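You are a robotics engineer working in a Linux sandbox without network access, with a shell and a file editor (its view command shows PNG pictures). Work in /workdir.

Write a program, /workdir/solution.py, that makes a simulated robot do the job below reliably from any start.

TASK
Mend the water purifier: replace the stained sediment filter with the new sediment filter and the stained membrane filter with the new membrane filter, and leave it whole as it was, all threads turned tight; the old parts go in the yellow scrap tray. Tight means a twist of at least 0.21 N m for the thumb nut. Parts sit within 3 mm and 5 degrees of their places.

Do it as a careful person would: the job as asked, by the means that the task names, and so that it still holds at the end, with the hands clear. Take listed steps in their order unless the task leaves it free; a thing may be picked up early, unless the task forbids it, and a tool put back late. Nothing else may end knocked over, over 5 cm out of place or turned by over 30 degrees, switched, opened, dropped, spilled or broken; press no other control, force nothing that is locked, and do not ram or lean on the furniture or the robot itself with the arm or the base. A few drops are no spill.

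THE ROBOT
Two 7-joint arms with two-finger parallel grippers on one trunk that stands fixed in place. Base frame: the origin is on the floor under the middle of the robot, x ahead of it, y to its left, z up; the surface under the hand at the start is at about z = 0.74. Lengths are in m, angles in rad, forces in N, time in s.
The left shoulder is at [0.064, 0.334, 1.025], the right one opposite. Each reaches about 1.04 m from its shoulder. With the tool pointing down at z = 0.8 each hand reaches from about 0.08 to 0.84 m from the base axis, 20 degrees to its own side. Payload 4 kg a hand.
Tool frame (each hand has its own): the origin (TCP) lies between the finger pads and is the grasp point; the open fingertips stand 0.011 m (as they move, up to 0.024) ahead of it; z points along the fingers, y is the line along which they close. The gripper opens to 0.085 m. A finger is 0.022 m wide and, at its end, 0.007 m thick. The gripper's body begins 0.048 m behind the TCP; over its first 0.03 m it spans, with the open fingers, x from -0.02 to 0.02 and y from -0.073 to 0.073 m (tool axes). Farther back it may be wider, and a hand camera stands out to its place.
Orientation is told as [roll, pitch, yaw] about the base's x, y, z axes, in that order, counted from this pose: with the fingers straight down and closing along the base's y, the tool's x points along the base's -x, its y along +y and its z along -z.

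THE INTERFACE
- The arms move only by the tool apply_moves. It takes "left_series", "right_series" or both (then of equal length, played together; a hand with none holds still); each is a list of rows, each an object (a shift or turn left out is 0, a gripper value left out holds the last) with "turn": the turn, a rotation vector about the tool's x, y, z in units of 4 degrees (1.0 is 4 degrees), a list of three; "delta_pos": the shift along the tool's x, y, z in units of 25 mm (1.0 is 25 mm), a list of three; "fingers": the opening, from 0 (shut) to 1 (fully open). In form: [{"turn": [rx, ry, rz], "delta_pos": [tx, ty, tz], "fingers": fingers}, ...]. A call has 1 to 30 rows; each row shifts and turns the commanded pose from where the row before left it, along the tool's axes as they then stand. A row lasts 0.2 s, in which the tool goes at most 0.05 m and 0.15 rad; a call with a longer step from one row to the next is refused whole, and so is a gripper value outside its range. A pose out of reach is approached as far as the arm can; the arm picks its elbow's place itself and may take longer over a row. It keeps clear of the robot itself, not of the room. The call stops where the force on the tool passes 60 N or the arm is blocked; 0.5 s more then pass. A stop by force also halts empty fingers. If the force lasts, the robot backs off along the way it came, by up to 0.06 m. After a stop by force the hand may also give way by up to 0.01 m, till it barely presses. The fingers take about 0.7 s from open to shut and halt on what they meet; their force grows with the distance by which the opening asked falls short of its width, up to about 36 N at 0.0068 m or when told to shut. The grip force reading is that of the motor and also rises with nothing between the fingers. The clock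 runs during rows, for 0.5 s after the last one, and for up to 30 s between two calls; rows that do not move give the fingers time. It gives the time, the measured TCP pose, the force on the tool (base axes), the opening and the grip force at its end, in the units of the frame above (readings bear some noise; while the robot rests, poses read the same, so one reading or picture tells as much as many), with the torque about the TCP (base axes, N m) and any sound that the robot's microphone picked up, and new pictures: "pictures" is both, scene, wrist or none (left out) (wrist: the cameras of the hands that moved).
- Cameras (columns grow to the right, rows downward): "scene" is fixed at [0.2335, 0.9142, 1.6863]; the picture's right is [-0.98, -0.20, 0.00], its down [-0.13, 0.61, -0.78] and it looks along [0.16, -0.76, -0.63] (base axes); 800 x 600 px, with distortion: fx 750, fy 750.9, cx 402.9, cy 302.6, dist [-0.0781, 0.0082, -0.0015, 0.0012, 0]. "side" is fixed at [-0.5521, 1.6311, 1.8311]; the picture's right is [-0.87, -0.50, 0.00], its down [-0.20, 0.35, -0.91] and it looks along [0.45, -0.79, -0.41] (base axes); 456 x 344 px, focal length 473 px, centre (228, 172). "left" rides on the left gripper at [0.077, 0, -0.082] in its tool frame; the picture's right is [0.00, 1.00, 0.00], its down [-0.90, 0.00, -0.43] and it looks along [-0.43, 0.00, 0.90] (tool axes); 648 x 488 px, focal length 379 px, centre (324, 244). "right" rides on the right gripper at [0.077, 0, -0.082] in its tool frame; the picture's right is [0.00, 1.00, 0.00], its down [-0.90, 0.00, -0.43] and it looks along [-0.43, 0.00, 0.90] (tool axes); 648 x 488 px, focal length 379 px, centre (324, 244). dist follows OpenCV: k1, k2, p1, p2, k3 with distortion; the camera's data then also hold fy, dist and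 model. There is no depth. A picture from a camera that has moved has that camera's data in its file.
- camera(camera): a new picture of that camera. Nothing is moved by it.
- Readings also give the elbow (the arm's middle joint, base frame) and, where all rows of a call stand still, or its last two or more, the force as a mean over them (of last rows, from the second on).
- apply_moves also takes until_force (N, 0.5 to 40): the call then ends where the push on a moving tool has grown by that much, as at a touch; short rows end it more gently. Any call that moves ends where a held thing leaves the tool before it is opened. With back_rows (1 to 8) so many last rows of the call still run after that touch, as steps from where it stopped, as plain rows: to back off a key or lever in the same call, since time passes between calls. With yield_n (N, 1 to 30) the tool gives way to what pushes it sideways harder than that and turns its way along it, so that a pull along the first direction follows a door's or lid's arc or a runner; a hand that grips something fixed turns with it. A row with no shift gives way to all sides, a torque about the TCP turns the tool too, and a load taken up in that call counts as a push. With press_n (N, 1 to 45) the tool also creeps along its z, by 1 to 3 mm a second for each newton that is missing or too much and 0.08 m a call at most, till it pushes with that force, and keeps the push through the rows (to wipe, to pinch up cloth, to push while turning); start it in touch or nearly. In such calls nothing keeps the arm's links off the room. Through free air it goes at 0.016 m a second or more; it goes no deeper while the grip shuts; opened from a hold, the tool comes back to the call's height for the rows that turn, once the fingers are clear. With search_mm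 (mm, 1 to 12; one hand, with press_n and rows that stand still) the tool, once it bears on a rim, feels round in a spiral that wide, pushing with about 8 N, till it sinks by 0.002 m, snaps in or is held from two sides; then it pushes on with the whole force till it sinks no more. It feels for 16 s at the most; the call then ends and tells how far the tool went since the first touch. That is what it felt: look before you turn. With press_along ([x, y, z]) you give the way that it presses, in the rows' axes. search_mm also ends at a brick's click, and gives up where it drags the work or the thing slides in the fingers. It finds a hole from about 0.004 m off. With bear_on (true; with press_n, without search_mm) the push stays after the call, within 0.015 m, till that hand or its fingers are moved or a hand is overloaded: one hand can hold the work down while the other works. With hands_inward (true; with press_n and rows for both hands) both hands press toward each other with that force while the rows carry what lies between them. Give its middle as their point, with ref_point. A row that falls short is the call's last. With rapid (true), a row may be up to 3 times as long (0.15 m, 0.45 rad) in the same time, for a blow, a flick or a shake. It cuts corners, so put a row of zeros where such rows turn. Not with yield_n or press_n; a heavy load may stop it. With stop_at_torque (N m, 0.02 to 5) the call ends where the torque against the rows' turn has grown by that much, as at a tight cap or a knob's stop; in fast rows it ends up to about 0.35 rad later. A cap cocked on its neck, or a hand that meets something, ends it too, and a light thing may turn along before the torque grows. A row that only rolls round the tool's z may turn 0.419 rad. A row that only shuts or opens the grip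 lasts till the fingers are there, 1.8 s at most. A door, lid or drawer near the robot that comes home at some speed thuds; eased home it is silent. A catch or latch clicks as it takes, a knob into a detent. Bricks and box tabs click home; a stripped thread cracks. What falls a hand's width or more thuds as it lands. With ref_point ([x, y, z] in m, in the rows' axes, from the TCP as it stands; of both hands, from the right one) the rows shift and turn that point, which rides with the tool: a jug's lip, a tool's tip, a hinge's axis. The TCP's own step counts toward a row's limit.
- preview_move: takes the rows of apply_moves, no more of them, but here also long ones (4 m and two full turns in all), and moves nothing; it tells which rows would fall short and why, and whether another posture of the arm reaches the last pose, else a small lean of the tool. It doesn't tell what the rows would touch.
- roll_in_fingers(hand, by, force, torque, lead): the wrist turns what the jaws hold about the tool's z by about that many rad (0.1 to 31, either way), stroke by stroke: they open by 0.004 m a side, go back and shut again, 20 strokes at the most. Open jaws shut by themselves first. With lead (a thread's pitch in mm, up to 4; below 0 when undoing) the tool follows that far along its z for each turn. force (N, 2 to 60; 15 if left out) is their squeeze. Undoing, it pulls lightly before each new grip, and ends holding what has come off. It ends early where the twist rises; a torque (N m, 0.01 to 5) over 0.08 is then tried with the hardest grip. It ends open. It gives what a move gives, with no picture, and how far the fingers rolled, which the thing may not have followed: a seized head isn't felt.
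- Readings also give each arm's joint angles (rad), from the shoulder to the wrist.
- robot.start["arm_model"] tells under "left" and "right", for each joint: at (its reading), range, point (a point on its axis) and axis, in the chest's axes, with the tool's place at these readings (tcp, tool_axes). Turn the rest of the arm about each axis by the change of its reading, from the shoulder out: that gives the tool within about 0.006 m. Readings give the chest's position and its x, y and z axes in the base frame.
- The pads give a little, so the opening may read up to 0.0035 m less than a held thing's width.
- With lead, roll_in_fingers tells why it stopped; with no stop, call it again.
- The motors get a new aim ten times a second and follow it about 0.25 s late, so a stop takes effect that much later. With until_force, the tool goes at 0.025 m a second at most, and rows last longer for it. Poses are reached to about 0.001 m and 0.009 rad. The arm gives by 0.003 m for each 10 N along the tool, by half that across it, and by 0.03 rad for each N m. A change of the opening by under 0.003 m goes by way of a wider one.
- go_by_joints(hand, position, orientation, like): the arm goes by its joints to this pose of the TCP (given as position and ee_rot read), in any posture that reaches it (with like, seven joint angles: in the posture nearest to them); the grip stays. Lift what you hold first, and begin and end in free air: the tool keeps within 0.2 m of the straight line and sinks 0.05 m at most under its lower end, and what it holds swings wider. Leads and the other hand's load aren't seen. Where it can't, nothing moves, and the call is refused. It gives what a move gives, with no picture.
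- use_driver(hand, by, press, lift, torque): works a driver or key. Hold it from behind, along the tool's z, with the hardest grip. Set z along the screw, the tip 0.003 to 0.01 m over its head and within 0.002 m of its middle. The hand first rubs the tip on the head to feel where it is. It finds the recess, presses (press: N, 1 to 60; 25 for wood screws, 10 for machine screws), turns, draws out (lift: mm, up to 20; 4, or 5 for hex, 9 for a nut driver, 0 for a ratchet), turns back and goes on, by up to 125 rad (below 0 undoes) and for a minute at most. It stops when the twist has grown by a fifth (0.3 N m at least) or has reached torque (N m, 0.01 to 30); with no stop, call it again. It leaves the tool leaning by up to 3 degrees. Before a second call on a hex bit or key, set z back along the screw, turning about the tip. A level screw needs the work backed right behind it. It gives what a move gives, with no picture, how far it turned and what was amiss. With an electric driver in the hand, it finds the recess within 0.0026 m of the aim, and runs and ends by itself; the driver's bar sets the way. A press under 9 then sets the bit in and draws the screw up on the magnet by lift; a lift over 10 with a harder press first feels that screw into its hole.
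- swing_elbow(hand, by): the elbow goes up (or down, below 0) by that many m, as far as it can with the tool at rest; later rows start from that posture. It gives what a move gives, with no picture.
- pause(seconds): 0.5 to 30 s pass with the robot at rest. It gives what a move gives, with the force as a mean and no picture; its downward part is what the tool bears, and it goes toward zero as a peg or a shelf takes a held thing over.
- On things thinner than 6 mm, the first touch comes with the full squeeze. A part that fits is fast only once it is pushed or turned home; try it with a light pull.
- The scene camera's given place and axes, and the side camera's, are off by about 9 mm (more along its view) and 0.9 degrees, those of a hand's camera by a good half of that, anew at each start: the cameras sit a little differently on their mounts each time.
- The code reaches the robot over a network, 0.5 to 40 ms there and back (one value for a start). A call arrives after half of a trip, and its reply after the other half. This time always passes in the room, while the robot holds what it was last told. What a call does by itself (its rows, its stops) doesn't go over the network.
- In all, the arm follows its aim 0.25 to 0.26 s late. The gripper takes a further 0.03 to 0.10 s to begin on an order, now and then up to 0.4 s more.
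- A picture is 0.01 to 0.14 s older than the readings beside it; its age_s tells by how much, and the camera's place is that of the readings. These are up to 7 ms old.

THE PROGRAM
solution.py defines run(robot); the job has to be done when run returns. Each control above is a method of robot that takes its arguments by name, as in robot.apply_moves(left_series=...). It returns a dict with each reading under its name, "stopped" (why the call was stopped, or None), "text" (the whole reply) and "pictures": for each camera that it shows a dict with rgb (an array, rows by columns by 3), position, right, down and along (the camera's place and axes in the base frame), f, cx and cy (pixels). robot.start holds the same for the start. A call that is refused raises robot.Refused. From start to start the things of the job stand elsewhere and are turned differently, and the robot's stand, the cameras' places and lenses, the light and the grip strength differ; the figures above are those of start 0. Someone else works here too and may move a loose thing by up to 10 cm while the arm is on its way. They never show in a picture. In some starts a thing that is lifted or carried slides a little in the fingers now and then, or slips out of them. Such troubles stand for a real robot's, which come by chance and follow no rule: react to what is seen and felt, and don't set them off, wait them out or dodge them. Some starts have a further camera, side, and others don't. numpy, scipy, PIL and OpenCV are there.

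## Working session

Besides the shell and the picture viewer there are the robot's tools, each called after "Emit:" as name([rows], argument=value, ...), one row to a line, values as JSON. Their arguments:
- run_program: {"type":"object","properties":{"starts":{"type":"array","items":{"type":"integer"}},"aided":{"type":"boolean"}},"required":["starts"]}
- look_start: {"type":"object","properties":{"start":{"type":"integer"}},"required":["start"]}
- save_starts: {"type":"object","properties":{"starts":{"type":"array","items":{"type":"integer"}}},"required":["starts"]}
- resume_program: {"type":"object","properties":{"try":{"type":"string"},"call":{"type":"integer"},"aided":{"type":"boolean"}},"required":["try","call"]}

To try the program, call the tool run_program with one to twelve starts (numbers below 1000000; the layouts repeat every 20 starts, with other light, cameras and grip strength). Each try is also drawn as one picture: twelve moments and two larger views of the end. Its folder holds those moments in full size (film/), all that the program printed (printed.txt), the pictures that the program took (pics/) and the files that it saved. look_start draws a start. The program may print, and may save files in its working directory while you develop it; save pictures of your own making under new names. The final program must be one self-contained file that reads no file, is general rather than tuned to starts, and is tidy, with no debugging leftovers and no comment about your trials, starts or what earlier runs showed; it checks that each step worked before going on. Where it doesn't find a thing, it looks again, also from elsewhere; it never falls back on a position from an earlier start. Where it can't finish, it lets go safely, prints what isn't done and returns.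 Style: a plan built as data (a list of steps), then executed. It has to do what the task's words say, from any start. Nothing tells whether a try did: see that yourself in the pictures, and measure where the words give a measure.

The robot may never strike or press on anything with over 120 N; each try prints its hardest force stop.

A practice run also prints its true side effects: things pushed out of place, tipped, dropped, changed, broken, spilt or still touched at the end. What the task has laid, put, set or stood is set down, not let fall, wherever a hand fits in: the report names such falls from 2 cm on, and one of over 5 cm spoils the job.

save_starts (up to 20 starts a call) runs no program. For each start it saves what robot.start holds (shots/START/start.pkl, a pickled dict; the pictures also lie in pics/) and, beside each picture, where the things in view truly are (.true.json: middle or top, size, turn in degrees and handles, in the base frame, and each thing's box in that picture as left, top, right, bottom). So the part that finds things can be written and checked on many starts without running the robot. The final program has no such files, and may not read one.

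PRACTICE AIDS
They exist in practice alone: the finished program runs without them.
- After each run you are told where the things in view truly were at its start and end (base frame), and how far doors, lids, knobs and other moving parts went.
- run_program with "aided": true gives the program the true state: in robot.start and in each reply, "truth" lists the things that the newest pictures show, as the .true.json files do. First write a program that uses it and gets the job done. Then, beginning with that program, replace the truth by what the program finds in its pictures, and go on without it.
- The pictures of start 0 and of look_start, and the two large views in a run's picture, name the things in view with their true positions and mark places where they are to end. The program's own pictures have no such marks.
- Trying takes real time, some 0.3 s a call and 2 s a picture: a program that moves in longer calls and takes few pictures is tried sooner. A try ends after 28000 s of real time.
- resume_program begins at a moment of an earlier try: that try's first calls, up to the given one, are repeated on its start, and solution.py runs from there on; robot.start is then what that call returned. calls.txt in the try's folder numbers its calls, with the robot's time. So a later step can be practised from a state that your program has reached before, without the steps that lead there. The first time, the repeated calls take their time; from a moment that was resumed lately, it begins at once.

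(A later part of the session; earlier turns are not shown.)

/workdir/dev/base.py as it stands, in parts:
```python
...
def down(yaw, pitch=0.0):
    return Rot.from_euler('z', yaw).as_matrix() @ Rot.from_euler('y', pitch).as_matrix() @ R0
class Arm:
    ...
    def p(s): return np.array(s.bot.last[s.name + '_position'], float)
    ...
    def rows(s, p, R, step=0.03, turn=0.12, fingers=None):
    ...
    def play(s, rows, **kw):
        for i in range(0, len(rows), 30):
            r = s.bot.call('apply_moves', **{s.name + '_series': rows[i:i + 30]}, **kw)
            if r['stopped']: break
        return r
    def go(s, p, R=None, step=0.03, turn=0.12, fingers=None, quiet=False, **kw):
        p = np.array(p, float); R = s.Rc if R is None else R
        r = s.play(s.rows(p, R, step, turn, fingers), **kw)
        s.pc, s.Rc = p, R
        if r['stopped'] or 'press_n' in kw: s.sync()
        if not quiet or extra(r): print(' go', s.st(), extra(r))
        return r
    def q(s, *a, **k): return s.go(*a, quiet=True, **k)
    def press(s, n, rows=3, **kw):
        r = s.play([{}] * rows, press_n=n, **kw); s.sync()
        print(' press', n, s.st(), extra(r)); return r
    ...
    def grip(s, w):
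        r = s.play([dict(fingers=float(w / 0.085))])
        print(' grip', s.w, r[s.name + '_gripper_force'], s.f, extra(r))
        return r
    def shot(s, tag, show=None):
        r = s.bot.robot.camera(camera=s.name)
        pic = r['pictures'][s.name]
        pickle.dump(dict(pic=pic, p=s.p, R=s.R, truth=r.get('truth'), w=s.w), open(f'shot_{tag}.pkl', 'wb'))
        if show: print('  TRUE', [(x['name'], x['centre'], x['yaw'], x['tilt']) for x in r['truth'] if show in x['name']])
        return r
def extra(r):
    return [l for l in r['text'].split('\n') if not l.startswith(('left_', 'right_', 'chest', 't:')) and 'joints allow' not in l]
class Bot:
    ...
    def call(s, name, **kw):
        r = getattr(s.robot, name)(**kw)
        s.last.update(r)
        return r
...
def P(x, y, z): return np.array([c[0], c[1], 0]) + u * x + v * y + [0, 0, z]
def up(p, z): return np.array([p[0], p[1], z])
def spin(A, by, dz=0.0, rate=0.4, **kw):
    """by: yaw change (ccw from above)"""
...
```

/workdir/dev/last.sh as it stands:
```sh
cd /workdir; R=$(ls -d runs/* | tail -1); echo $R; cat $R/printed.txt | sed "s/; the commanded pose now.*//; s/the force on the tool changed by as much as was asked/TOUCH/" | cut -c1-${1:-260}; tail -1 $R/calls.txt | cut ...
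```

```bash
cd /workdir; cat > dev/e7.py <<'E'
def run(robot):
    b = Bot(robot)
    A = b.right; L = b.left
    A.q([0.33, -0.33, 1.12], down(-1.57))
    RL = down(a + np.pi); R = down(a)
    for k, (x, s) in enumerate(((0.038, [0.532, 0.203]), (-0.114, [0.43, 0.191]))):
        L.q(up(s, 1.06), RL, fingers=0.08); L.q(up(s, 0.94)); L.shot(f'g{k}')
        L.q(up(s, 0.855), step=0.015); L.grip(0); L.q(up(s, 1.06)); L.shot(f'h{k}')
        off = (0.002, 0) if k else (0, 0.003)
        L.q(P(x + off[0], off[1], 1.06)); L.q(P(x + off[0], off[1], 0.91)); L.shot(f'i{k}')
        L.go(P(x + off[0], off[1], 0.875), until_force=6, step=0.003)
        if L.p[2] > 0.888: L.press(10, search_mm=5)
        L.grip(0.075); L.q(up(L.pc, 1.0)); L.shot(f'j{k}', 'filter')
    L.q([0.3, 0.40, 1.15], down(0.8))
    ps = np.array([0.627, -0.079, 0]); Rp = down(np.radians(-90))
    A.q(up(ps, 1.0), Rp, fingers=0.03); A.q(up(ps, 0.83)); A.shot('pl0'); A.go(up(ps, 0.778), step=0.01); A.grip(0); A.q(up(ps, 1.0))
    A.q(P(0.001, 0.001, 1.0), R); A.q(P(0.001, 0.001, 0.968)); A.shot('pl1', 'plate')
    A.go(P(0.001, 0.001, 0.925), until_force=6, step=0.003)
    if A.p[2] > 0.936: A.press(10, search_mm=5)
    A.grip(0.03); A.q(up(A.pc, 1.0)); A.shot('pl2', 'plate')
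    for k, (x, s) in enumerate(((0.16, [0.288, -0.061]), (-0.16, [0.311, 0.021]))):
        A.q(up(s, 1.0), down(-1.57), fingers=0.045); A.q(up(s, 0.80)); A.q(up(s, 0.768), step=0.01); A.grip(0); A.q(up(s, 1.0))
        A.q(P(x, 0.0015 * k, 1.0), down(-0.3)); A.q(P(x, 0.0015 * k, 0.955)); A.shot(f'nn{k}', 'thumb')
        A.go(P(x, 0.0015 * k, 0.93), until_force=4, step=0.002); A.shot(f'no{k}', 'thumb')
        for i in range(10):
            r = spin(A, -4.6, dz=-0.00125 * 4.6 / 6.28, rate=0.4, stop_at_torque=0.15)
            if r['stopped']: break
            if i == 0:
                p0 = A.pc.copy(); A.go(p0 + [0, 0, 0.004]); A.q(p0)
            A.play([dict(fingers=0.042 / 0.085)]); A.shot(f'np{k}{i}', 'thumb') if i < 2 else 0
            spin(A, 4.6); A.play([dict(fingers=0.0)])
        for i in range(4): spin(A, -0.03)
        A.grip(0.042); A.q(up(A.pc, 1.0)); A.shot(f'nq{k}', 'thumb')
        A.q(up(A.pc, 1.0), down(-2.2))
E
cat dev/base.py dev/e7.py > solution.py
```

```text
(no output)
```

Emit:
resume_program(try="007_start0", call=143, aided=true)

```text
start 0: the program ran to its end; ended at 823 s after 129 calls; force stops 0; side effects: none; picture: runs/008_start0/film.png
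truly, at the start (base frame, m): purifier base middle [0.449, -0.055, 0.829], turned -128.0 degrees; sediment filter middle [0.43, 0.191, 0.816], turned -139.0 degrees; carbon filter middle [0.473, -0.025, 0.846], turned -128.0 degrees; membrane filter middle [0.532, 0.203, 0.816], turned -15.0 degrees; polishing filter middle [0.379, -0.144, 0.846], turned -128.0 degrees; clamp plate middle [0.449, -0.055, 0.912], turned -128.0 degrees; link pipe middle [0.496, 0.005, 0.923], turned -128.0 degrees; link pipe middle [0.402, -0.115, 0.923], turned -128.0 degrees; thumb nut middle [0.548, 0.071, 0.914], turned -128.0 degrees; thumb nut middle [0.35, -0.181, 0.914], turned -128.0 degrees; stained sediment filter middle [0.52, 0.035, 0.846], turned -128.0 degrees; stained membrane filter middle [0.426, -0.085, 0.846], turned -128.0 degrees; scrap top [0.482, -0.359, 0.744], turned -97.0 degrees; yellow scrap tray middle [0.482, -0.359, 0.762], turned -97.0 degrees
truly, at the end (base frame, m): purifier base middle [0.451, -0.054, 0.829], turned -129.0 degrees; sediment filter middle [0.522, 0.034, 0.846], turned -140.0 degrees; carbon filter middle [0.475, -0.025, 0.846], turned -129.0 degrees; membrane filter middle [0.426, -0.084, 0.846], turned -15.0 degrees; clamp plate middle [0.45, -0.055, 0.912], turned -130.0 degrees; link pipe middle [0.28, -0.3, 0.755], turned -180.0 degrees; link pipe middle [0.282, -0.361, 0.755], turned -171.0 degrees; thumb nut middle [0.544, -0.078, 0.749], turned 7.0 degrees; thumb nut middle [0.371, -0.328, 0.754], turned 82.0 degrees; stained sediment filter middle [0.441, -0.361, 0.82], turned -180.0 degrees; stained membrane filter middle [0.523, -0.361, 0.82], turned 180.0 degrees; purifier leaflet middle [0.749, 0.007, 0.873],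 turned -90.0 degrees; black can cover middle [0.55, 0.305, 0.762], turned -90.0 degrees; blue lock grip middle [0.425, 0.29, 0.752], turned -90.0 degrees; orange gas can middle [0.41, 0.425, 0.805], turned -90.0 degrees; green battery middle [0.355, 0.36, 0.765], turned -90.0 degrees
 1.28] ['hardest press of base, trunk or arm so far: 40 N']
 spin -4.6 dt 5.8 p [551.9  70.4 947.6] rot [-0.012, -0.004, 1.384] F [4.7 1.  7.7] M [-0.06, -0.12, 0.03] w 0.0137 j7 -1.983 elb [ 0.24 -0.    1.22] ['hardest press of base, trunk or arm so far: 40 N']
 spin 4.6 dt 5.3 p [549.3  69.9 941.8] rot [0.002, 0.0, -0.296] F [-1.5 -0.1  0.1] M [-0.03, 0.03, 0.0] w 0.0421 j7 2.424 elb [ 0.27 -0.06  1.28] ['heard: thud', 'hardest press of base, trunk or arm so far: 40 N']
 spin -4.6 dt 5.0 p [549.1  70.5 942.8] rot [0.0, 0.0, 1.381] F [-2.7  1.3  7.4] M [-0.02, 0.07, -0.03] w 0.0 j7 -1.983 elb [ 0.25 -0.    1.21] ['hardest press of base, trunk or arm so far: 40 N']
 spin 4.6 dt 5.1 p [549.4  69.4 941. ] rot [0.0, -0.001, -0.298] F [-0.7 -0.7 -0.2] M [0.01, -0.02, 0.02] w 0.042 j7 2.428 elb [ 0.26 -0.06  1.28] ['hardest press of base, trunk or arm so far: 40 N']
 spin -4.6 dt 1.0 p [549.1  71.1 940. ] rot [0.007, 0.0, -0.503] F [-0.8  0.4 -0.1] M [0.06, 0.03, 0.0] w 0.0073 j7 2.244 elb [ 0.26 -0.06  1.28] ['hardest press of base, trunk or arm so far: 40 N', 'stopped in row 2 (right hand): the torque grew by the amount asked; the commanded pose is now the measured one']
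 spin -0.03 dt 0.7 p [549.1  71.2 940. ] rot [0.007, 0.0, -0.529] F [-0.2  0.6  0.2] M [0.0, 0.04, 0.13] w 0.0073 j7 2.22 elb [ 0.26 -0.05  1.27] ['hardest press of base, trunk or arm so far: 40 N']
 spin -0.03 dt 0.7 p [549.2  71.2 940. ] rot [0.007, 0.0, -0.561] F [0.  0.5 1. ] M [-0.02, 0.01, 0.12] w 0.0073 j7 2.19 elb [ 0.26 -0.06  1.27] ['hardest press of base, trunk or arm so far: 40 N']
 spin -0.03 dt 0.7 p [549.3  71.3 940. ] rot [0.007, 0.0, -0.59] F [0.5 0.  0. ] M [0.0, 0.02, 0.11] w 0.0073 j7 2.162 elb [ 0.26 -0.05  1.27] ['hardest press of base, trunk or arm so far: 40 N']
 spin -0.03 dt 0.8 p [549.4  71.3 940. ] rot [0.009, 0.0, -0.623] F [0.  0.8 0. ] M [-0.01, 0.04, 0.13] w 0.0073 j7 2.133 elb [ 0.26 -0.05  1.27] ['hardest press of base, trunk or arm so far: 40 N']
 grip 0.042 0.1 [ 0.5 -0.7 -0.5] ['hardest press of base, trunk or arm so far: 40 N']
 go p [549.1  71.1 999.6] rot [0.009, 0.0, -0.623] F [-0.4 -1.  -1.2] M [-0.01, 0.0, -0.01] w 0.042 j7 2.091 elb [ 0.26 -0.07  1.28] ['hardest press of base, trunk or arm so far: 40 N']
  TRUE [('thumb nut', [0.544, -0.078, 0.749], 7.0, 180)]
 go p [ 549.1   70.9 1001.1] rot [0.003, 0.002, -2.197] F [-1.1 -0.7 -0.5] M [-0.02, 0.02, -0.01] w 0.042 j7 0.565 elb [ 0.26 -0.05  1.27] ['hardest press of base, trunk or arm so far: 40 N']
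```

```bash
bash /workdir/dev/last.sh 300 | sed 's/ elb \[[^]]*\]//; s/rot \[[^,]*,[^,]*,/[/' | grep -v "spin 4.6"
```

```text
runs/008_start0
 go p [ 332.6 -328.8 1118.3] [ -1.563] F [ 0.6 -0.3  0.6] M [0.03, 0.03, -0.01] w 0.0698 j7 1.304 ['the right upper arm leant on something, up to 40 N', 'hardest press of base, trunk or arm so far: 40 N']
 go p [ 531.6  202.6 1059.3] [ 0.906] F [-0.3  0.2  0.7] M [0.0, 0.01, 0.02] w 0.0802 j7 2.065 ['the right upper arm leant on something, up to 39 N', 'hardest press of base, trunk or arm so far: 40 N']
 go p [531.  204.1 939.6] [ 0.906] F [0.9 0.6 0.4] M [-0.03, -0.03, 0.02] w 0.0802 j7 2.098 ['the right upper arm leant on something, up to 33 N', 'hardest press of base, trunk or arm so far: 40 N']
 go p [531.4 203.3 854.1] [ 0.906] F [ 0.  -0.1  0.8] M [0.02, -0.02, -0.01] w 0.0802 j7 2.131 ['the right upper arm leant on something, up to 30 N', 'hardest press of base, trunk or arm so far: 40 N']
 grip 0.0521 35.6 [0.3 0.6 0. ] ['the right upper arm leant on something, up to 30 N', 'hardest press of base, trunk or arm so far: 40 N']
 go p [ 531.7  202.8 1059.1] [ 0.904] F [ 0.8 -0.3 -3.1] M [0.04, 0.04, 0.01] w 0.0521 j7 2.082 ['the right upper arm leant on something, up to 31 N', 'hardest press of base, trunk or arm so far: 40 N']
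 go p [ 427.3  -87.7 1060.2] [ 0.904] F [ 0.5  0.6 -1.7] M [0.0, -0.01, 0.01] w 0.0521 j7 1.457 ['the right upper arm leant on something, up to 31 N', 'hardest press of base, trunk or arm so far: 40 N']
 go p [427.3 -86.9 909.6] [ 0.904] F [ 0.2  0.2 -1.4] M [-0.01, 0.01, -0.04] w 0.0521 j7 1.484 ['the right upper arm leant on something, up to 33 N', 'hardest press of base, trunk or arm so far: 40 N']
 go p [425.7 -86.1 884.2] [ 0.904] F [-0.3  1.7 -2.2] M [0.22, 0.05, 0.03] w 0.0521 j7 1.494 ['the right upper arm leant on something, up to 33 N', 'hardest press of base, trunk or arm so far: 40 N', "stopped in row 11 (left hand): TOUCH
 grip 0.0753 0.2 [ 0.3 -0.1 -0.7] ['the right upper arm leant on something, up to 9 N', 'hardest press of base, trunk or arm so far: 40 N']
 go p [426.8 -85.7 999.4] [ 0.904] F [-0.3  0.1 -0.2] M [0.01, 0.0, 0.01] w 0.0753 j7 1.466 ['the right upper arm leant on something, up to 10 N', 'hardest press of base, trunk or arm so far: 40 N']
  TRUE [('sediment filter', [0.43, 0.191, 0.816], -139.0, 0), ('carbon filter', [0.473, -0.025, 0.846], -128.0, 0), ('membrane filter', [0.425, -0.085, 0.846], -14.0, 0), ('polishing filter', [0.379, -0.144, 0.846], -128.0, 0), ('stained sediment filter', [0.441, -0.361, 0.82], -180.0, 0), ('stained
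 go p [ 431.2  191.1 1058. ] [ 0.904] F [0.  0.3 0.3] M [-0.04, -0.05, 0.03] w 0.08 j7 1.957 ['the right upper arm leant on something, up to 13 N', 'hardest press of base, trunk or arm so far: 40 N']
 go p [430.6 191.2 938.1] [ 0.904] F [-0.6 -0.5  0.5] M [0.01, 0.02, 0.01] w 0.08 j7 1.988 ['the right upper arm leant on something, up to 11 N', 'hardest press of base, trunk or arm so far: 40 N']
 go p [432.  190.7 852.5] [ 0.904] F [ 0.   0.5 -0.4] M [0.02, -0.05, 0.02] w 0.08 j7 2.049 ['the right upper arm leant on something, up to 11 N', 'hardest press of base, trunk or arm so far: 40 N']
 grip 0.0509 35.2 [-0.2 -0.1  0.8] ['the right upper arm leant on something, up to 10 N', 'hardest press of base, trunk or arm so far: 40 N']
 go p [ 432.1  191.6 1057.5] [ 0.904] F [ 0.3 -0.9 -1.9] M [0.0, 0.01, -0.01] w 0.0509 j7 1.95 ['the right upper arm leant on something, up to 11 N', 'hardest press of base, trunk or arm so far: 40 N']
 go p [ 520.    33.  1057.8] [ 0.904] F [ 0.1  0.  -1.9] M [-0.04, 0.0, -0.01] w 0.0509 j7 1.758 ['the right upper arm leant on something, up to 12 N', 'hardest press of base, trunk or arm so far: 40 N']
 go p [519.5  32.3 908.8] [ 0.904] F [-0.5 -0.2 -1.2] M [0.02, -0.02, 0.0] w 0.0509 j7 1.796 ['the right upper arm leant on something, up to 12 N', 'hardest press of base, trunk or arm so far: 40 N']
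 go p [519.9  33.  883. ] [ 0.904] F [ 0.9  2.7 -0.9] M [0.18, -0.07, 0.02] w 0.0509 j7 1.789 ['the right upper arm leant on something, up to 13 N', 'hardest press of base, trunk or arm so far: 40 N', "stopped in row 11 (left hand): TOUCH
 grip 0.0753 0.1 [ 0.6 -0.2 -0.2] ['the right upper arm leant on something, up to 12 N', 'hardest press of base, trunk or arm so far: 40 N']
 go p [ 520.9   36.2 1000.3] [ 0.906] F [0.4 0.  0.1] M [0.01, 0.01, 0.01] w 0.0753 j7 1.765 ['the right upper arm leant on something, up to 12 N', 'hardest press of base, trunk or arm so far: 40 N']
  TRUE [('sediment filter', [0.52, 0.034, 0.846], -139.0, 0), ('carbon filter', [0.473, -0.025, 0.846], -128.0, 0), ('membrane filter', [0.425, -0.085, 0.846], -14.0, 0), ('polishing filter', [0.379, -0.144, 0.846], -128.0, 0), ('stained sediment filter', [0.441, -0.361, 0.82], -180.0, 0), ('stained
 go p [ 301.2  404.  1146. ] [ 0.801] F [ 0.8 -0.3  0.4] M [0.0, 0.03, -0.02] w 0.0753 j7 2.506 ['the right upper arm leant on something, up to 14 N', 'hardest press of base, trunk or arm so far: 40 N']
 go p [624.6 -77.5 994.8] [ -1.564] F [-0.3 -0.6 -0.5] M [-0.03, 0.0, -0.01] w 0.03 j7 1.52 ['the right upper arm leant on something, up to 7 N', 'hardest press of base, trunk or arm so far: 40 N']
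 go p [626.1 -80.6 824.3] [ -1.566] F [-0.1 -1.1 -0.9] M [-0.03, 0.01, -0.01] w 0.03 j7 1.651 ['hardest press of base, trunk or arm so far: 40 N']
 go p [626.1 -80.9 773.5] [ -1.564] F [ 0.4 -0.5  3.9] M [0.04, 0.0, 0.04] w 0.03 j7 1.676 ['hardest press of base, trunk or arm so far: 40 N']
 grip 0.0122 35.8 [0.4 0.7 3.9] ['hardest press of base, trunk or arm so far: 40 N']
 go p [625.7 -78.4 994. ] [ -1.566] F [ 0.6  0.7 -2.1] M [-0.03, 0.02, -0.01] w 0.0122 j7 1.524 ['hardest press of base, trunk or arm so far: 40 N']
 go p [447.6 -56.6 994.8] [ -2.236] F [ 0.3  0.  -1.7] M [-0.03, -0.01, 0.0] w 0.0122 j7 0.925 ['hardest press of base, trunk or arm so far: 40 N']
 go p [448.  -57.1 962.1] [ -2.236] F [-0.1 -0.2 -1.5] M [-0.06, 0.03, 0.02] w 0.0122 j7 0.96 ['hardest press of base, trunk or arm so far: 40 N']
  TRUE [('clamp plate', [0.449, -0.056, 0.945], -128.0, 0)]
 go p [448.6 -56.9 929.5] [ -2.235] F [-0.6  0.5 -0.5] M [0.21, -0.08, 0.0] w 0.0122 j7 0.986 ['hardest press of base, trunk or arm so far: 40 N', "stopped in row 14 (right hand): TOUCH
 grip 0.0303 0.0 [-0.6 -0.1 -1.1] ['hardest press of base, trunk or arm so far: 40 N']
 go p [448.4 -56.7 999.2] [ -2.235] F [ 0.  -0.6 -0.5] M [0.0, 0.04, 0.02] w 0.0303 j7 0.922 ['hardest press of base, trunk or arm so far: 40 N']
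  TRUE [('clamp plate', [0.449, -0.056, 0.912], -128.0, 0)]
 go p [287.8 -61.6 998.7] [ -1.569] F [-0.2  0.9 -0.2] M [0.02, -0.04, -0.01] w 0.0452 j7 1.265 ['hardest press of base, trunk or arm so far: 40 N']
 go p [287.7 -63.  799. ] [ -1.569] F [ 0.7 -0.6  0.3] M [-0.02, -0.01, -0.03] w 0.0452 j7 1.655 ['hardest press of base, trunk or arm so far: 40 N']
 go p [287.5 -62.9 766.7] [ -1.569] F [ 0.3 -0.7  0.1] M [0.02, -0.07, 0.01] w 0.0452 j7 1.745 ['hardest press of base, trunk or arm so far: 40 N']
 grip 0.0274 35.2 [-0.2  1.1 -0.7] ['hardest press of base, trunk or arm so far: 40 N']
 go p [287.  -62.  998.5] [ -1.569] F [-0.5  0.1 -0.2] M [-0.04, -0.04, -0.02] w 0.0274 j7 1.251 ['hardest press of base, trunk or arm so far: 40 N']
 go p [ 349.9 -181.6  999. ] [ -0.299] F [0.6 0.1 0.1] M [0.0, 0.01, 0.04] w 0.0274 j7 2.679 ['hardest press of base, trunk or arm so far: 40 N']
 go p [ 350.3 -181.3  954.2] [ -0.302] F [ 0.4 -0.5  0. ] M [-0.01, -0.02, -0.01] w 0.0274 j7 2.758 ['hardest press of base, trunk or arm so far: 40 N']
  TRUE [('thumb nut', [0.311, 0.02, 0.749], -24.0, 0), ('thumb nut', [0.349, -0.181, 0.936], 49.0, 1)]
 go p [ 349.8 -181.4  946.2] [ -0.295] F [-0.4 -0.6  0.1] M [0.0, -0.01, -0.01] w 0.0274 j7 2.782 ['hardest press of base, trunk or arm so far: 40 N', "stopped in row 6 (right hand): TOUCH
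  TRUE [('thumb nut', [0.311, 0.02, 0.749], -24.0, 0), ('thumb nut', [0.348, -0.181, 0.928], 50.0, 0)]
 spin -4.6 dt 4.4 p [ 350.2 -180.4  945.8] [ 1.386] F [-0.1  2.2  2.7] M [0.11, -0.01, 0.0] w 0.0274 j7 -0.867 ['hardest press of base, trunk or arm so far: 40 N']
 go p [ 349.7 -180.9  948.7] [ 1.39] F [-0.3  0.3  0.1] M [0.0, -0.04, -0.02] w 0.0274 j7 -0.885 ['hardest press of base, trunk or arm so far: 40 N']
 go p [ 350.4 -181.2  946.1] [ 1.391] F [-0.5  0.1  3. ] M [0.05, 0.03, -0.01] w 0.0274 j7 -0.901 ['hardest press of base, trunk or arm so far: 40 N']
  TRUE [('thumb nut', [0.311, 0.02, 0.749], -24.0, 0), ('thumb nut', [0.31, -0.201, 0.765], -21.0, 88)]
 spin -4.6 dt 4.5 p [ 350.2 -181.3  944. ] [ 1.386] F [0.6 0.4 0. ] M [-0.02, 0.0, -0.03] w 0.0 j7 -0.995 ['hardest press of base, trunk or arm so far: 40 N']
  TRUE [('thumb nut', [0.311, 0.02, 0.749], -24.0, 0)]
 spin -4.6 dt 4.3 p [ 350.2 -181.4  942.7] [ 1.382] F [-0.8  0.1  2.5] M [0.01, 0.01, -0.02] w 0.0 j7 -1.014 ['hardest press of base, trunk or arm so far: 40 N']
 spin -4.6 dt 4.3 p [ 350.3 -180.9  942.7] [ 1.386] F [-0.9  1.9  6.1] M [0.03, 0.06, -0.04] w 0.0 j7 -0.995 ['hardest press of base, trunk or arm so far: 40 N']
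 spin -4.6 dt 4.3 p [ 350.2 -180.7  942.8] [ 1.384] F [-2.7  0.1  7.4] M [0.09, -0.02, 0.0] w 0.0 j7 -0.997 ['hardest press of base, trunk or arm so far: 40 N']
 spin -4.6 dt 0.9 p [ 350.5 -180.7  942.9] [ -0.487] F [0.5 1.3 0.7] M [0.04, 0.01, 0.0] w 0.0003 j7 2.491 ['hardest press of base, trunk or arm so far: 40 N', 'stopped in row 2 (right hand): the held thing left the tool; the commanded pose is now the measured 
 spin -0.03 dt 0.8 p [ 350.3 -180.7  942.9] [ -0.515] F [0.1 0.6 0.1] M [-0.01, 0.03, 0.0] w 0.0003 j7 2.464 ['hardest press of base, trunk or arm so far: 40 N']
 spin -0.03 dt 0.7 p [ 350.5 -180.8  943.1] [ -0.548] F [0.5 0.4 0.2] M [0.0, 0.0, -0.01] w 0.0003 j7 2.436 ['hardest press of base, trunk or arm so far: 40 N']
 spin -0.03 dt 0.7 p [ 350.4 -180.7  943. ] [ -0.574] F [ 0.2  0.1 -0.7] M [0.0, 0.01, -0.04] w 0.0003 j7 2.412 ['hardest press of base, trunk or arm so far: 40 N']
 spin -0.03 dt 0.7 p [ 350.5 -180.7  943.1] [ -0.607] F [ 0.   0.5 -0.8] M [-0.01, -0.02, 0.04] w 0.0003 j7 2.382 ['hardest press of base, trunk or arm so far: 40 N']
 grip 0.0418 0.1 [ 0.5 -0.4  0.9] ['hardest press of base, trunk or arm so far: 40 N']
 go p [ 350.2 -180.5 1000.3] [ -0.605] F [ 0.9  0.8 -0.2] M [-0.05, -0.02, 0.02] w 0.0418 j7 2.288 ['hardest press of base, trunk or arm so far: 40 N']
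  TRUE [('thumb nut', [0.311, 0.02, 0.749], -24.0, 0), ('thumb nut', [0.371, -0.328, 0.754], 82.0, 90)]
 go p [ 350.1 -180.8  999.9] [ -2.199] F [ 0.6 -0.3  0.2] M [0.02, 0.01, -0.03] w 0.0418 j7 0.796 ['hardest press of base, trunk or arm so far: 40 N']
 go p [311.   20.2 999.6] [ -1.569] F [-0.2 -0.6  0. ] M [0.02, -0.03, 0.01] w 0.045 j7 1.002 ['hardest press of base, trunk or arm so far: 40 N']
 go p [310.8  20.8 798.5] [ -1.571] F [-0.3  0.5  0.4] M [-0.01, 0.0, 0.04] w 0.045 j7 1.243 ['hardest press of base, trunk or arm so far: 40 N']
 go p [310.9  20.3 767.5] [ -1.571] F [ 1.  -0.1  0.6] M [-0.01, -0.02, 0.01] w 0.045 j7 1.276 ['hardest press of base, trunk or arm so far: 40 N']
 grip 0.028 35.9 [-0.7 -0.8  1.4] ['hardest press of base, trunk or arm so far: 40 N']
 go p [310.1  20.7 998.7] [ -1.571] F [-0.7 -0.6 -1.1] M [0.03, 0.02, 0.0] w 0.028 j7 0.997 ['hardest press of base, trunk or arm so far: 40 N']
 go p [548.8  69.3 999. ] [ -0.297] F [ 0.6 -0.2  0.4] M [0.03, 0.0, 0.01] w 0.028 j7 2.36 ['hardest press of base, trunk or arm so far: 40 N']
 go p [548.6  69.4 954.1] [ -0.297] F [0.4 0.3 1. ] M [0.02, -0.02, 0.0] w 0.028 j7 2.391 ['hardest press of base, trunk or arm so far: 40 N']
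  TRUE [('thumb nut', [0.548, 0.069, 0.936], 49.0, 0)]
 go p [548.7  69.6 946.7] [ -0.298] F [0.3 0.4 0.5] M [-0.01, 0.0, 0.0] w 0.028 j7 2.395 ['hardest press of base, trunk or arm so far: 40 N', "stopped in row 7 (right hand): TOUCH
  TRUE [('thumb nut', [0.549, 0.07, 0.928], 49.0, 1)]
 spin -4.6 dt 5.0 p [549.   70.4 945.1] [ 1.384] F [-1.7  2.6  0.7] M [0.04, 0.08, -0.02] w 0.028 j7 -1.984 ['hardest press of base, trunk or arm so far: 40 N']
 go p [549.4  69.  949.3] [ 1.386] F [0.2 1.  0.1] M [-0.03, -0.01, 0.0] w 0.028 j7 -1.983 ['hardest press of base, trunk or arm so far: 40 N']
 go p [549.3  69.6 946.7] [ 1.39] F [-0.1 -0.8  2.5] M [0.03, 0.0, 0.0] w 0.028 j7 -1.979 ['hardest press of base, trunk or arm so far: 40 N']
  TRUE [('thumb nut', [0.551, 0.066, 0.923], 158.0, 36)]
 spin -4.6 dt 5.1 p [554.   68.6 951.7] [ 1.382] F [7.7 1.2 8.4] M [0.06, -0.24, -0.01] w 0.0161 j7 -1.983 ['hardest press of base, trunk or arm so far: 40 N']
  TRUE [('thumb nut', [0.566, 0.072, 0.919], -89.0, 90)]
 spin -4.6 dt 7.3 p [557.7  73.3 952.7] [ 1.393] F [18.3 10.3  9.8] M [0.36, -0.69, 0.03] w 0.0152 j7 -1.967 ['hardest press of base, trunk or arm so far: 40 N']
 spin -4.6 dt 5.8 p [551.9  70.4 947.6] [ 1.384] F [4.7 1.  7.7] M [-0.06, -0.12, 0.03] w 0.0137 j7 -1.983 ['hardest press of base, trunk or arm so far: 40 N']
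 spin -4.6 dt 5.0 p [549.1  70.5 942.8] [ 1.381] F [-2.7  1.3  7.4] M [-0.02, 0.07, -0.03] w 0.0 j7 -1.983 ['hardest press of base, trunk or arm so far: 40 N']
 spin -4.6 dt 1.0 p [549.1  71.1 940. ] [ -0.503] F [-0.8  0.4 -0.1] M [0.06, 0.03, 0.0] w 0.0073 j7 2.244 ['hardest press of base, trunk or arm so far: 40 N', 'stopped in row 2 (right hand): the torque grew by the amount asked; the commanded pose is now the me
 spin -0.03 dt 0.7 p [549.1  71.2 940. ] [ -0.529] F [-0.2  0.6  0.2] M [0.0, 0.04, 0.13] w 0.0073 j7 2.22 ['hardest press of base, trunk or arm so far: 40 N']
 spin -0.03 dt 0.7 p [549.2  71.2 940. ] [ -0.561] F [0.  0.5 1. ] M [-0.02, 0.01, 0.12] w 0.0073 j7 2.19 ['hardest press of base, trunk or arm so far: 40 N']
 spin -0.03 dt 0.7 p [549.3  71.3 940. ] [ -0.59] F [0.5 0.  0. ] M [0.0, 0.02, 0.11] w 0.0073 j7 2.162 ['hardest press of base, trunk or arm so far: 40 N']
 spin -0.03 dt 0.8 p [549.4  71.3 940. ] [ -0.623] F [0.  0.8 0. ] M [-0.01, 0.04, 0.13] w 0.0073 j7 2.133 ['hardest press of base, trunk or arm so far: 40 N']
 grip 0.042 0.1 [ 0.5 -0.7 -0.5] ['hardest press of base, trunk or arm so far: 40 N']
 go p [549.1  71.1 999.6] [ -0.623] F [-0.4 -1.  -1.2] M [-0.01, 0.0, -0.01] w 0.042 j7 2.091 ['hardest press of base, trunk or arm so far: 40 N']
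  TRUE [('thumb nut', [0.544, -0.078, 0.749], 7.0, 180)]
 go p [ 549.1   70.9 1001.1] [ -2.197] F [-1.1 -0.7 -0.5] M [-0.02, 0.02, -0.01] w 0.042 j7 0.565 ['hardest press of base, trunk or arm so far: 40 N']
272 823.0 s apply_moves
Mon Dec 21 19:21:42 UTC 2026
```

```bash
cd /workdir; head -2 runs/008_start0/printed.txt | cut -c1-170; sed -i "s/if not l.startswith(('left_', 'right_', 'chest', 't:'))/if not l.startswith(('left_', 'right_', 'chest', 't:', 'hardest'))/" dev/base.py
cat > dev/e8.py <<'E'
def run(robot):
    b = Bot(robot); A = b.right
    b.left.q([0.3, 0.40, 1.15], down(0.8))
    def rep(tag): print(tag, np.round(A.p, 2), round(b.last['right_ee_rot'][2], 2), np.round(b.last['right_joint angles'], 2), np.round(b.last['right_elbow'], 2))
    rep('start')
    A.q([0.42, -0.15, 1.1], down(-1.0)); rep('a')
    A.play([{}] * 15); rep('still')
    for i in range(4):
        A.q(A.pc + [0, 0, 0.01]); A.q(A.pc - [0, 0, 0.01]); rep('wiggle')
    for y in (-2, -3, -4, -3, -2, -1, -0.3, -1, -2, -3):
        A.q(A.pc, down(y)); rep('yaw')
    for p in ([0.42, -0.25, 1.1], [0.42, -0.35, 1.1], [0.33, -0.35, 1.1], [0.33, -0.35, 1.2], [0.55, -0.35, 1.1], [0.55, -0.1, 1.1], [0.42, -0.15, 1.1]):
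        A.q(p); rep('pos')
    for by in (-0.05, -0.05, 0.05, 0.05):
        r = b.call('swing_elbow', hand='right', by=by); rep('swing'); print(extra(r))
        A.q(A.pc + [0, 0, 0.01]); A.q(A.pc - [0, 0, 0.01]); rep('wiggle')
    print(robot.preview_move(right_series=A.rows(A.pc + [0.4, 0, 0], A.Rc)))
E
cat dev/base.py dev/e8.py > solution.py
```

```text
 go p [ 332.6 -328.8 1118.3] rot [0.002, -0.011, -1.563] F [ 0.6 -0.3  0.6] M [0.03, 0.03, -0.01] w 0.0698 j7 1.304 elb [ 0.03 -0.42  1.43] ['the right upper arm leant on
 go p [ 531.6  202.6 1059.3] rot [0.0, -0.002, 0.906] F [-0.3  0.2  0.7] M [0.0, 0.01, 0.02] w 0.0802 j7 2.065 elb [0.23 0.26 1.41] ['the right upper arm leant on somethi
```

Emit:
run_program(starts=[12])

```text
start 12: the program ran to its end; ended at 59 s after 41 calls; force stops 0; side effects: none; picture: runs/009_start12/film.png
truly, at the start (base frame, m): purifier base middle [0.377, -0.205, 0.829], turned -90.0 degrees; sediment filter middle [0.577, -0.163, 0.816], turned 148.0 degrees; carbon filter middle [0.377, -0.167, 0.846], turned -90.0 degrees; membrane filter middle [0.58, -0.051, 0.816], turned -130.0 degrees; polishing filter middle [0.377, -0.319, 0.846], turned -90.0 degrees; clamp plate middle [0.377, -0.205, 0.912], turned -90.0 degrees; link pipe middle [0.377, -0.129, 0.923], turned -90.0 degrees; link pipe middle [0.377, -0.281, 0.923], turned -90.0 degrees; thumb nut middle [0.378, -0.045, 0.914], turned -90.0 degrees; thumb nut middle [0.376, -0.365, 0.914], turned -90.0 degrees; stained sediment filter middle [0.378, -0.091, 0.846], turned -90.0 degrees; stained membrane filter middle [0.377, -0.243, 0.846], turned -90.0 degrees; scrap top [0.555, -0.382, 0.744], turned -92.0 degrees
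truly, at the end (base frame, m): purifier base middle [0.377, -0.205, 0.829], turned -90.0 degrees; sediment filter middle [0.577, -0.163, 0.816], turned 148.0 degrees; carbon filter middle [0.377, -0.167, 0.846], turned -90.0 degrees; membrane filter middle [0.58, -0.051, 0.816], turned -130.0 degrees; polishing filter middle [0.377, -0.319, 0.846], turned -90.0 degrees; clamp plate middle [0.377, -0.205, 0.912], turned -90.0 degrees; link pipe middle [0.377, -0.129, 0.923], turned -90.0 degrees; link pipe middle [0.377, -0.281, 0.923], turned -90.0 degrees; thumb nut middle [0.378, -0.045, 0.914], turned -90.0 degrees; thumb nut middle [0.376, -0.365, 0.914], turned -90.0 degrees; stained sediment filter middle [0.378, -0.091, 0.846], turned -90.0 degrees; stained membrane filter middle [0.377, -0.243, 0.846], turned -90.0 degrees; scrap top [0.555, -0.382, 0.744], turned -92.0 degrees; yellow scrap tray middle [0.555, -0.382, 0.762], turned -92.0 degrees; orange gas can middle [0.46, 0.325, 0.805], turned -90.0 degrees; pot support middle [0.383, 0.435, 0.764], turned 0.0 degrees
3]
yaw [ 0.39 -0.24  1.12] 2.94 [-1.9  -0.18 -1.9   1.53 -0.17  1.54 -0.21] [ 0.07 -0.25  1.44]
yaw [ 0.39 -0.24  1.12] 2.24 [-1.8  -0.25 -1.73  1.53 -0.24  1.56 -0.83] [ 0.07 -0.22  1.43]
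yaw [ 0.39 -0.24  1.12] 1.24 [-1.78 -0.44 -1.43  1.53 -0.44  1.66 -1.58] [ 0.09 -0.15  1.4 ]
yaw [ 0.39 -0.24  1.12] 0.24 [-1.87 -0.67 -1.18  1.53 -0.64  1.83 -2.31] [ 0.13 -0.07  1.35]
pos [ 0.38 -0.14  1.12] 0.24 [-1.72 -0.74 -1.22  1.44 -0.73  1.89 -2.57] [ 0.09 -0.04  1.33]
pos [ 0.37 -0.04  1.12] 0.24 [-1.66 -0.83 -1.25  1.28 -0.87  1.98 -2.81] [ 0.08 -0.02  1.3 ]
pos [ 0.46 -0.03  1.12] 0.24 [-1.97 -0.87 -1.41  1.   -1.    2.04 -2.88] [ 0.18 -0.03  1.29]
 go p [ 459.8  -31.3 1178.1] rot [-0.005, -0.014, 0.243] F [ 0.5 -0.1 -0.1] M [-0.01, 0.01, 0.0] w 0.085 j7 -3.061 elb [ 0.18 -0.08  1.34] ['right hand out of reach, approached as far as the arm can: row 3 (row 3: joint 6, 7 at its end (1 is at the shoulder); short by 0.018 m and 0.0 rad)']
pos [ 0.46 -0.03  1.18] 0.24 [-2.07 -0.7  -1.73  0.78 -0.81  2.05 -3.06] [ 0.18 -0.08  1.34]
pos [ 0.24 -0.06  1.08] 0.24 [-1.08 -0.66 -1.22  1.7  -0.62  1.66 -3.03] [-0.07 -0.1   1.35]
pos [ 0.27 -0.3   1.07] 0.24 [-1.12 -0.42 -0.74  1.96 -0.29  1.49 -2.45] [-0.02 -0.18  1.41]
pos [ 0.39 -0.24  1.08] 0.24 [-1.8  -0.36 -1.61  1.65 -0.36  1.47 -2.68] [ 0.09 -0.18  1.42]
swing [ 0.39 -0.24  1.08] 0.24 [-1.82 -0.58 -1.34  1.66 -0.58  1.61 -2.41] [ 0.11 -0.1   1.37]
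[]
wiggle [ 0.39 -0.24  1.08] 0.24 [-1.82 -0.58 -1.34  1.66 -0.58  1.61 -2.41] [ 0.11 -0.1   1.37]
swing [ 0.39 -0.24  1.08] 0.24 [-1.89 -0.75 -1.18  1.66 -0.71  1.76 -2.23] [ 0.14 -0.05  1.33]
[]
wiggle [ 0.39 -0.24  1.08] 0.24 [-1.9  -0.75 -1.18  1.66 -0.71  1.76 -2.23] [ 0.14 -0.05  1.33]
swing [ 0.39 -0.24  1.08] 0.24 [-1.81 -0.55 -1.38  1.66 -0.55  1.59 -2.45] [ 0.1  -0.11  1.38]
[]
wiggle [ 0.39 -0.24  1.08] 0.24 [-1.81 -0.55 -1.37  1.66 -0.55  1.59 -2.45] [ 0.1  -0.11  1.38]
swing [ 0.39 -0.24  1.08] 0.24 [-1.82 -0.28 -1.72  1.66 -0.29  1.43 -2.77] [ 0.08 -0.21  1.43]
[]
wiggle [ 0.39 -0.24  1.08] 0.24 [-1.8  -0.3  -1.69  1.66 -0.3   1.44 -2.75] [ 0.08 -0.2   1.42]
{'stopped': None, 'text': "right hand would fall short: row 10, 11, 12, 13, 14 (row 10: the arm would meet the robot's body; short by 0.008 m and 0.0 rad; another posture of the arm reaches the last pose)", 'right hand would fall short': "row 10, 11, 12, 13, 14 (row 10: the arm would meet the robot's body; short by 0.008 m and 0.0 rad; another posture of the arm reaches the last pose)", 'pictures': {}}
```

```bash
bash /workdir/dev/last.sh 700
```

```text
runs/009_start12
start [ 0.33 -0.43  1.2 ] 0.0 [-0.38 -0.04 -0.    1.4   0.    1.79 -2.77] [ 0.04 -0.33  1.45]
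 go p [ 393.5 -233.5 1130.5] rot [0.0, 0.0, -0.703] F [-0.4  0.7 -0.4] M [-0.01, -0.04, -0.02] w 0.085 j7 -3.061 elb [ 0.19 -0.04  1.3 ] ['right hand out of reach, approached as far as the arm can: row 8 (row 8: joint 6, 7 at its end (1 is at the shoulder); short by 0.008 m and 0.017 rad)']
a [ 0.39 -0.23  1.13] -0.7 [-2.02 -0.85 -1.    1.48 -0.79  2.05 -3.06] [ 0.19 -0.04  1.3 ]
still [ 0.39 -0.23  1.13] -0.7 [-2.02 -0.85 -1.    1.48 -0.79  2.05 -3.06] [ 0.19 -0.04  1.3 ]
 go p [ 393.1 -234.6 1133. ] rot [0.002, 0.002, -0.702] F [-0.4  0.  -1.1] M [0.0, 0.01, 0.01] w 0.085 j7 -3.06 elb [ 0.19 -0.04  1.3 ] ['right hand out of reach, approached as far as the arm can: row 1 (row 1: joint 6, 7 at its end (1 is at the shoulder); short by 0.007 m and 0.0 rad)']
wiggle [ 0.39 -0.24  1.12] -0.7 [-2.02 -0.86 -1.    1.51 -0.79  2.04 -3.05] [ 0.19 -0.04  1.3 ]
wiggle [ 0.39 -0.24  1.12] -0.7 [-2.02 -0.86 -1.    1.51 -0.79  2.04 -3.05] [ 0.19 -0.04  1.3 ]
wiggle [ 0.39 -0.24  1.12] -0.7 [-2.02 -0.86 -1.    1.51 -0.79  2.04 -3.05] [ 0.19 -0.04  1.29]
wiggle [ 0.39 -0.24  1.12] -0.7 [-2.02 -0.86 -1.    1.51 -0.79  2.04 -3.05] [ 0.19 -0.04  1.3 ]
 go p [ 391.3 -237.  1121.5] rot [0.007, -0.005, -0.747] F [ 0.3 -0.1 -0.3] M [0.03, 0.01, 0.02] w 0.085 j7 -3.054 elb [ 0.2  -0.03  1.29] ['right hand out of reach, approached as far as the arm can: row 1 (row 1: joint 6, 7 at its end (1 is at the shoulder); short by 0.002 m and 0.07 rad)']
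yaw [ 0.39 -0.24  1.12] -0.75 [-2.03 -0.88 -0.97  1.53 -0.81  2.05 -3.05] [ 0.2  -0.03  1.29]
 go p [ 391.4 -237.  1121.5] rot [0.007, -0.005, -0.756] F [ 0.4 -0.6 -0.3] M [-0.01, 0.03, 0.01] w 0.085 j7 -3.061 elb [ 0.2  -0.03  1.29] ['right hand out of reach, approached as far as the arm can: row 1 (row 1: joint 6, 7 at its end (1 is at the shoulder); short by 0.001 m and 0.105 rad)']
yaw [ 0.39 -0.24  1.12] -0.76 [-2.03 -0.88 -0.96  1.53 -0.81  2.05 -3.06] [ 0.2  -0.03  1.29]
 go p [ 391.6 -237.9 1120.4] rot [0.007, -0.003, -0.756] F [ 0.2 -0.6 -0.4] M [-0.01, 0.0, 0.0] w 0.085 j7 -3.058 elb [ 0.2  -0.03  1.29] ['right hand out of reach, approached as far as the arm can: row 1 (row 1: joint 6, 7 at its end (1 is at the shoulder); short by 0.001 m and 0.105 rad)']
yaw [ 0.39 -0.24  1.12] -0.76 [-2.03 -0.88 -0.97  1.53 -0.81  2.05 -3.06] [ 0.2  -0.03  1.29]
yaw [ 0.39 -0.24  1.12] 0.24 [-1.88 -0.68 -1.18  1.53 -0.65  1.83 -2.31] [ 0.13 -0.07  1.35]
yaw [ 0.39 -0.24  1.12] 1.24 [-1.78 -0.45 -1.42  1.53 -0.45  1.66 -1.57] [ 0.09 -0.14  1.4 ]
yaw [ 0.39 -0.24  1.12] 2.25 [-1.82 -0.25 -1.73  1.53 -0.25  1.56 -0.82] [ 0.07 -0.22  1.43]
yaw [ 0.39 -0.24  1.12] 2.94 [-1.9  -0.18 -1.9   1.53 -0.17  1.54 -0.21] [ 0.07 -0.25  1.44]
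yaw [ 0.39 -0.24  1.12] 2.24 [-1.8  -0.25 -1.73  1.53 -0.24  1.56 -0.83] [ 0.07 -0.22  1.43]
yaw [ 0.39 -0.24  1.12] 1.24 [-1.78 -0.44 -1.43  1.53 -0.44  1.66 -1.58] [ 0.09 -0.15  1.4 ]
yaw [ 0.39 -0.24  1.12] 0.24 [-1.87 -0.67 -1.18  1.53 -0.64  1.83 -2.31] [ 0.13 -0.07  1.35]
pos [ 0.38 -0.14  1.12] 0.24 [-1.72 -0.74 -1.22  1.44 -0.73  1.89 -2.57] [ 0.09 -0.04  1.33]
pos [ 0.37 -0.04  1.12] 0.24 [-1.66 -0.83 -1.25  1.28 -0.87  1.98 -2.81] [ 0.08 -0.02  1.3 ]
pos [ 0.46 -0.03  1.12] 0.24 [-1.97 -0.87 -1.41  1.   -1.    2.04 -2.88] [ 0.18 -0.03  1.29]
 go p [ 459.8  -31.3 1178.1] rot [-0.005, -0.014, 0.243] F [ 0.5 -0.1 -0.1] M [-0.01, 0.01, 0.0] w 0.085 j7 -3.061 elb [ 0.18 -0.08  1.34] ['right hand out of reach, approached as far as the arm can: row 3 (row 3: joint 6, 7 at its end (1 is at the shoulder); short by 0.018 m and 0.0 rad)']
pos [ 0.46 -0.03  1.18] 0.24 [-2.07 -0.7  -1.73  0.78 -0.81  2.05 -3.06] [ 0.18 -0.08  1.34]
pos [ 0.24 -0.06  1.08] 0.24 [-1.08 -0.66 -1.22  1.7  -0.62  1.66 -3.03] [-0.07 -0.1   1.35]
pos [ 0.27 -0.3   1.07] 0.24 [-1.12 -0.42 -0.74  1.96 -0.29  1.49 -2.45] [-0.02 -0.18  1.41]
pos [ 0.39 -0.24  1.08] 0.24 [-1.8  -0.36 -1.61  1.65 -0.36  1.47 -2.68] [ 0.09 -0.18  1.42]
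swing [ 0.39 -0.24  1.08] 0.24 [-1.82 -0.58 -1.34  1.66 -0.58  1.61 -2.41] [ 0.11 -0.1   1.37]
[]
wiggle [ 0.39 -0.24  1.08] 0.24 [-1.82 -0.58 -1.34  1.66 -0.58  1.61 -2.41] [ 0.11 -0.1   1.37]
swing [ 0.39 -0.24  1.08] 0.24 [-1.89 -0.75 -1.18  1.66 -0.71  1.76 -2.23] [ 0.14 -0.05  1.33]
[]
wiggle [ 0.39 -0.24  1.08] 0.24 [-1.9  -0.75 -1.18  1.66 -0.71  1.76 -2.23] [ 0.14 -0.05  1.33]
swing [ 0.39 -0.24  1.08] 0.24 [-1.81 -0.55 -1.38  1.66 -0.55  1.59 -2.45] [ 0.1  -0.11  1.38]
[]
wiggle [ 0.39 -0.24  1.08] 0.24 [-1.81 -0.55 -1.37  1.66 -0.55  1.59 -2.45] [ 0.1  -0.11  1.38]
swing [ 0.39 -0.24  1.08] 0.24 [-1.82 -0.28 -1.72  1.66 -0.29  1.43 -2.77] [ 0.08 -0.21  1.43]
[]
wiggle [ 0.39 -0.24  1.08] 0.24 [-1.8  -0.3  -1.69  1.66 -0.3   1.44 -2.75] [ 0.08 -0.2   1.42]
{'stopped': None, 'text': "right hand would fall short: row 10, 11, 12, 13, 14 (row 10: the arm would meet the robot's body; short by 0.008 m and 0.0 rad; another posture of the arm reaches the last pose)", 'right hand would fall short': "row 10, 11, 12, 13, 14 (row 10: the arm would meet the robot's body; short by 0.008 m and 0.0 rad; another posture of the arm reaches the last pose)", 'pictures': {}}
41 59.1 s preview_move
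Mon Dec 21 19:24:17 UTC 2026
```

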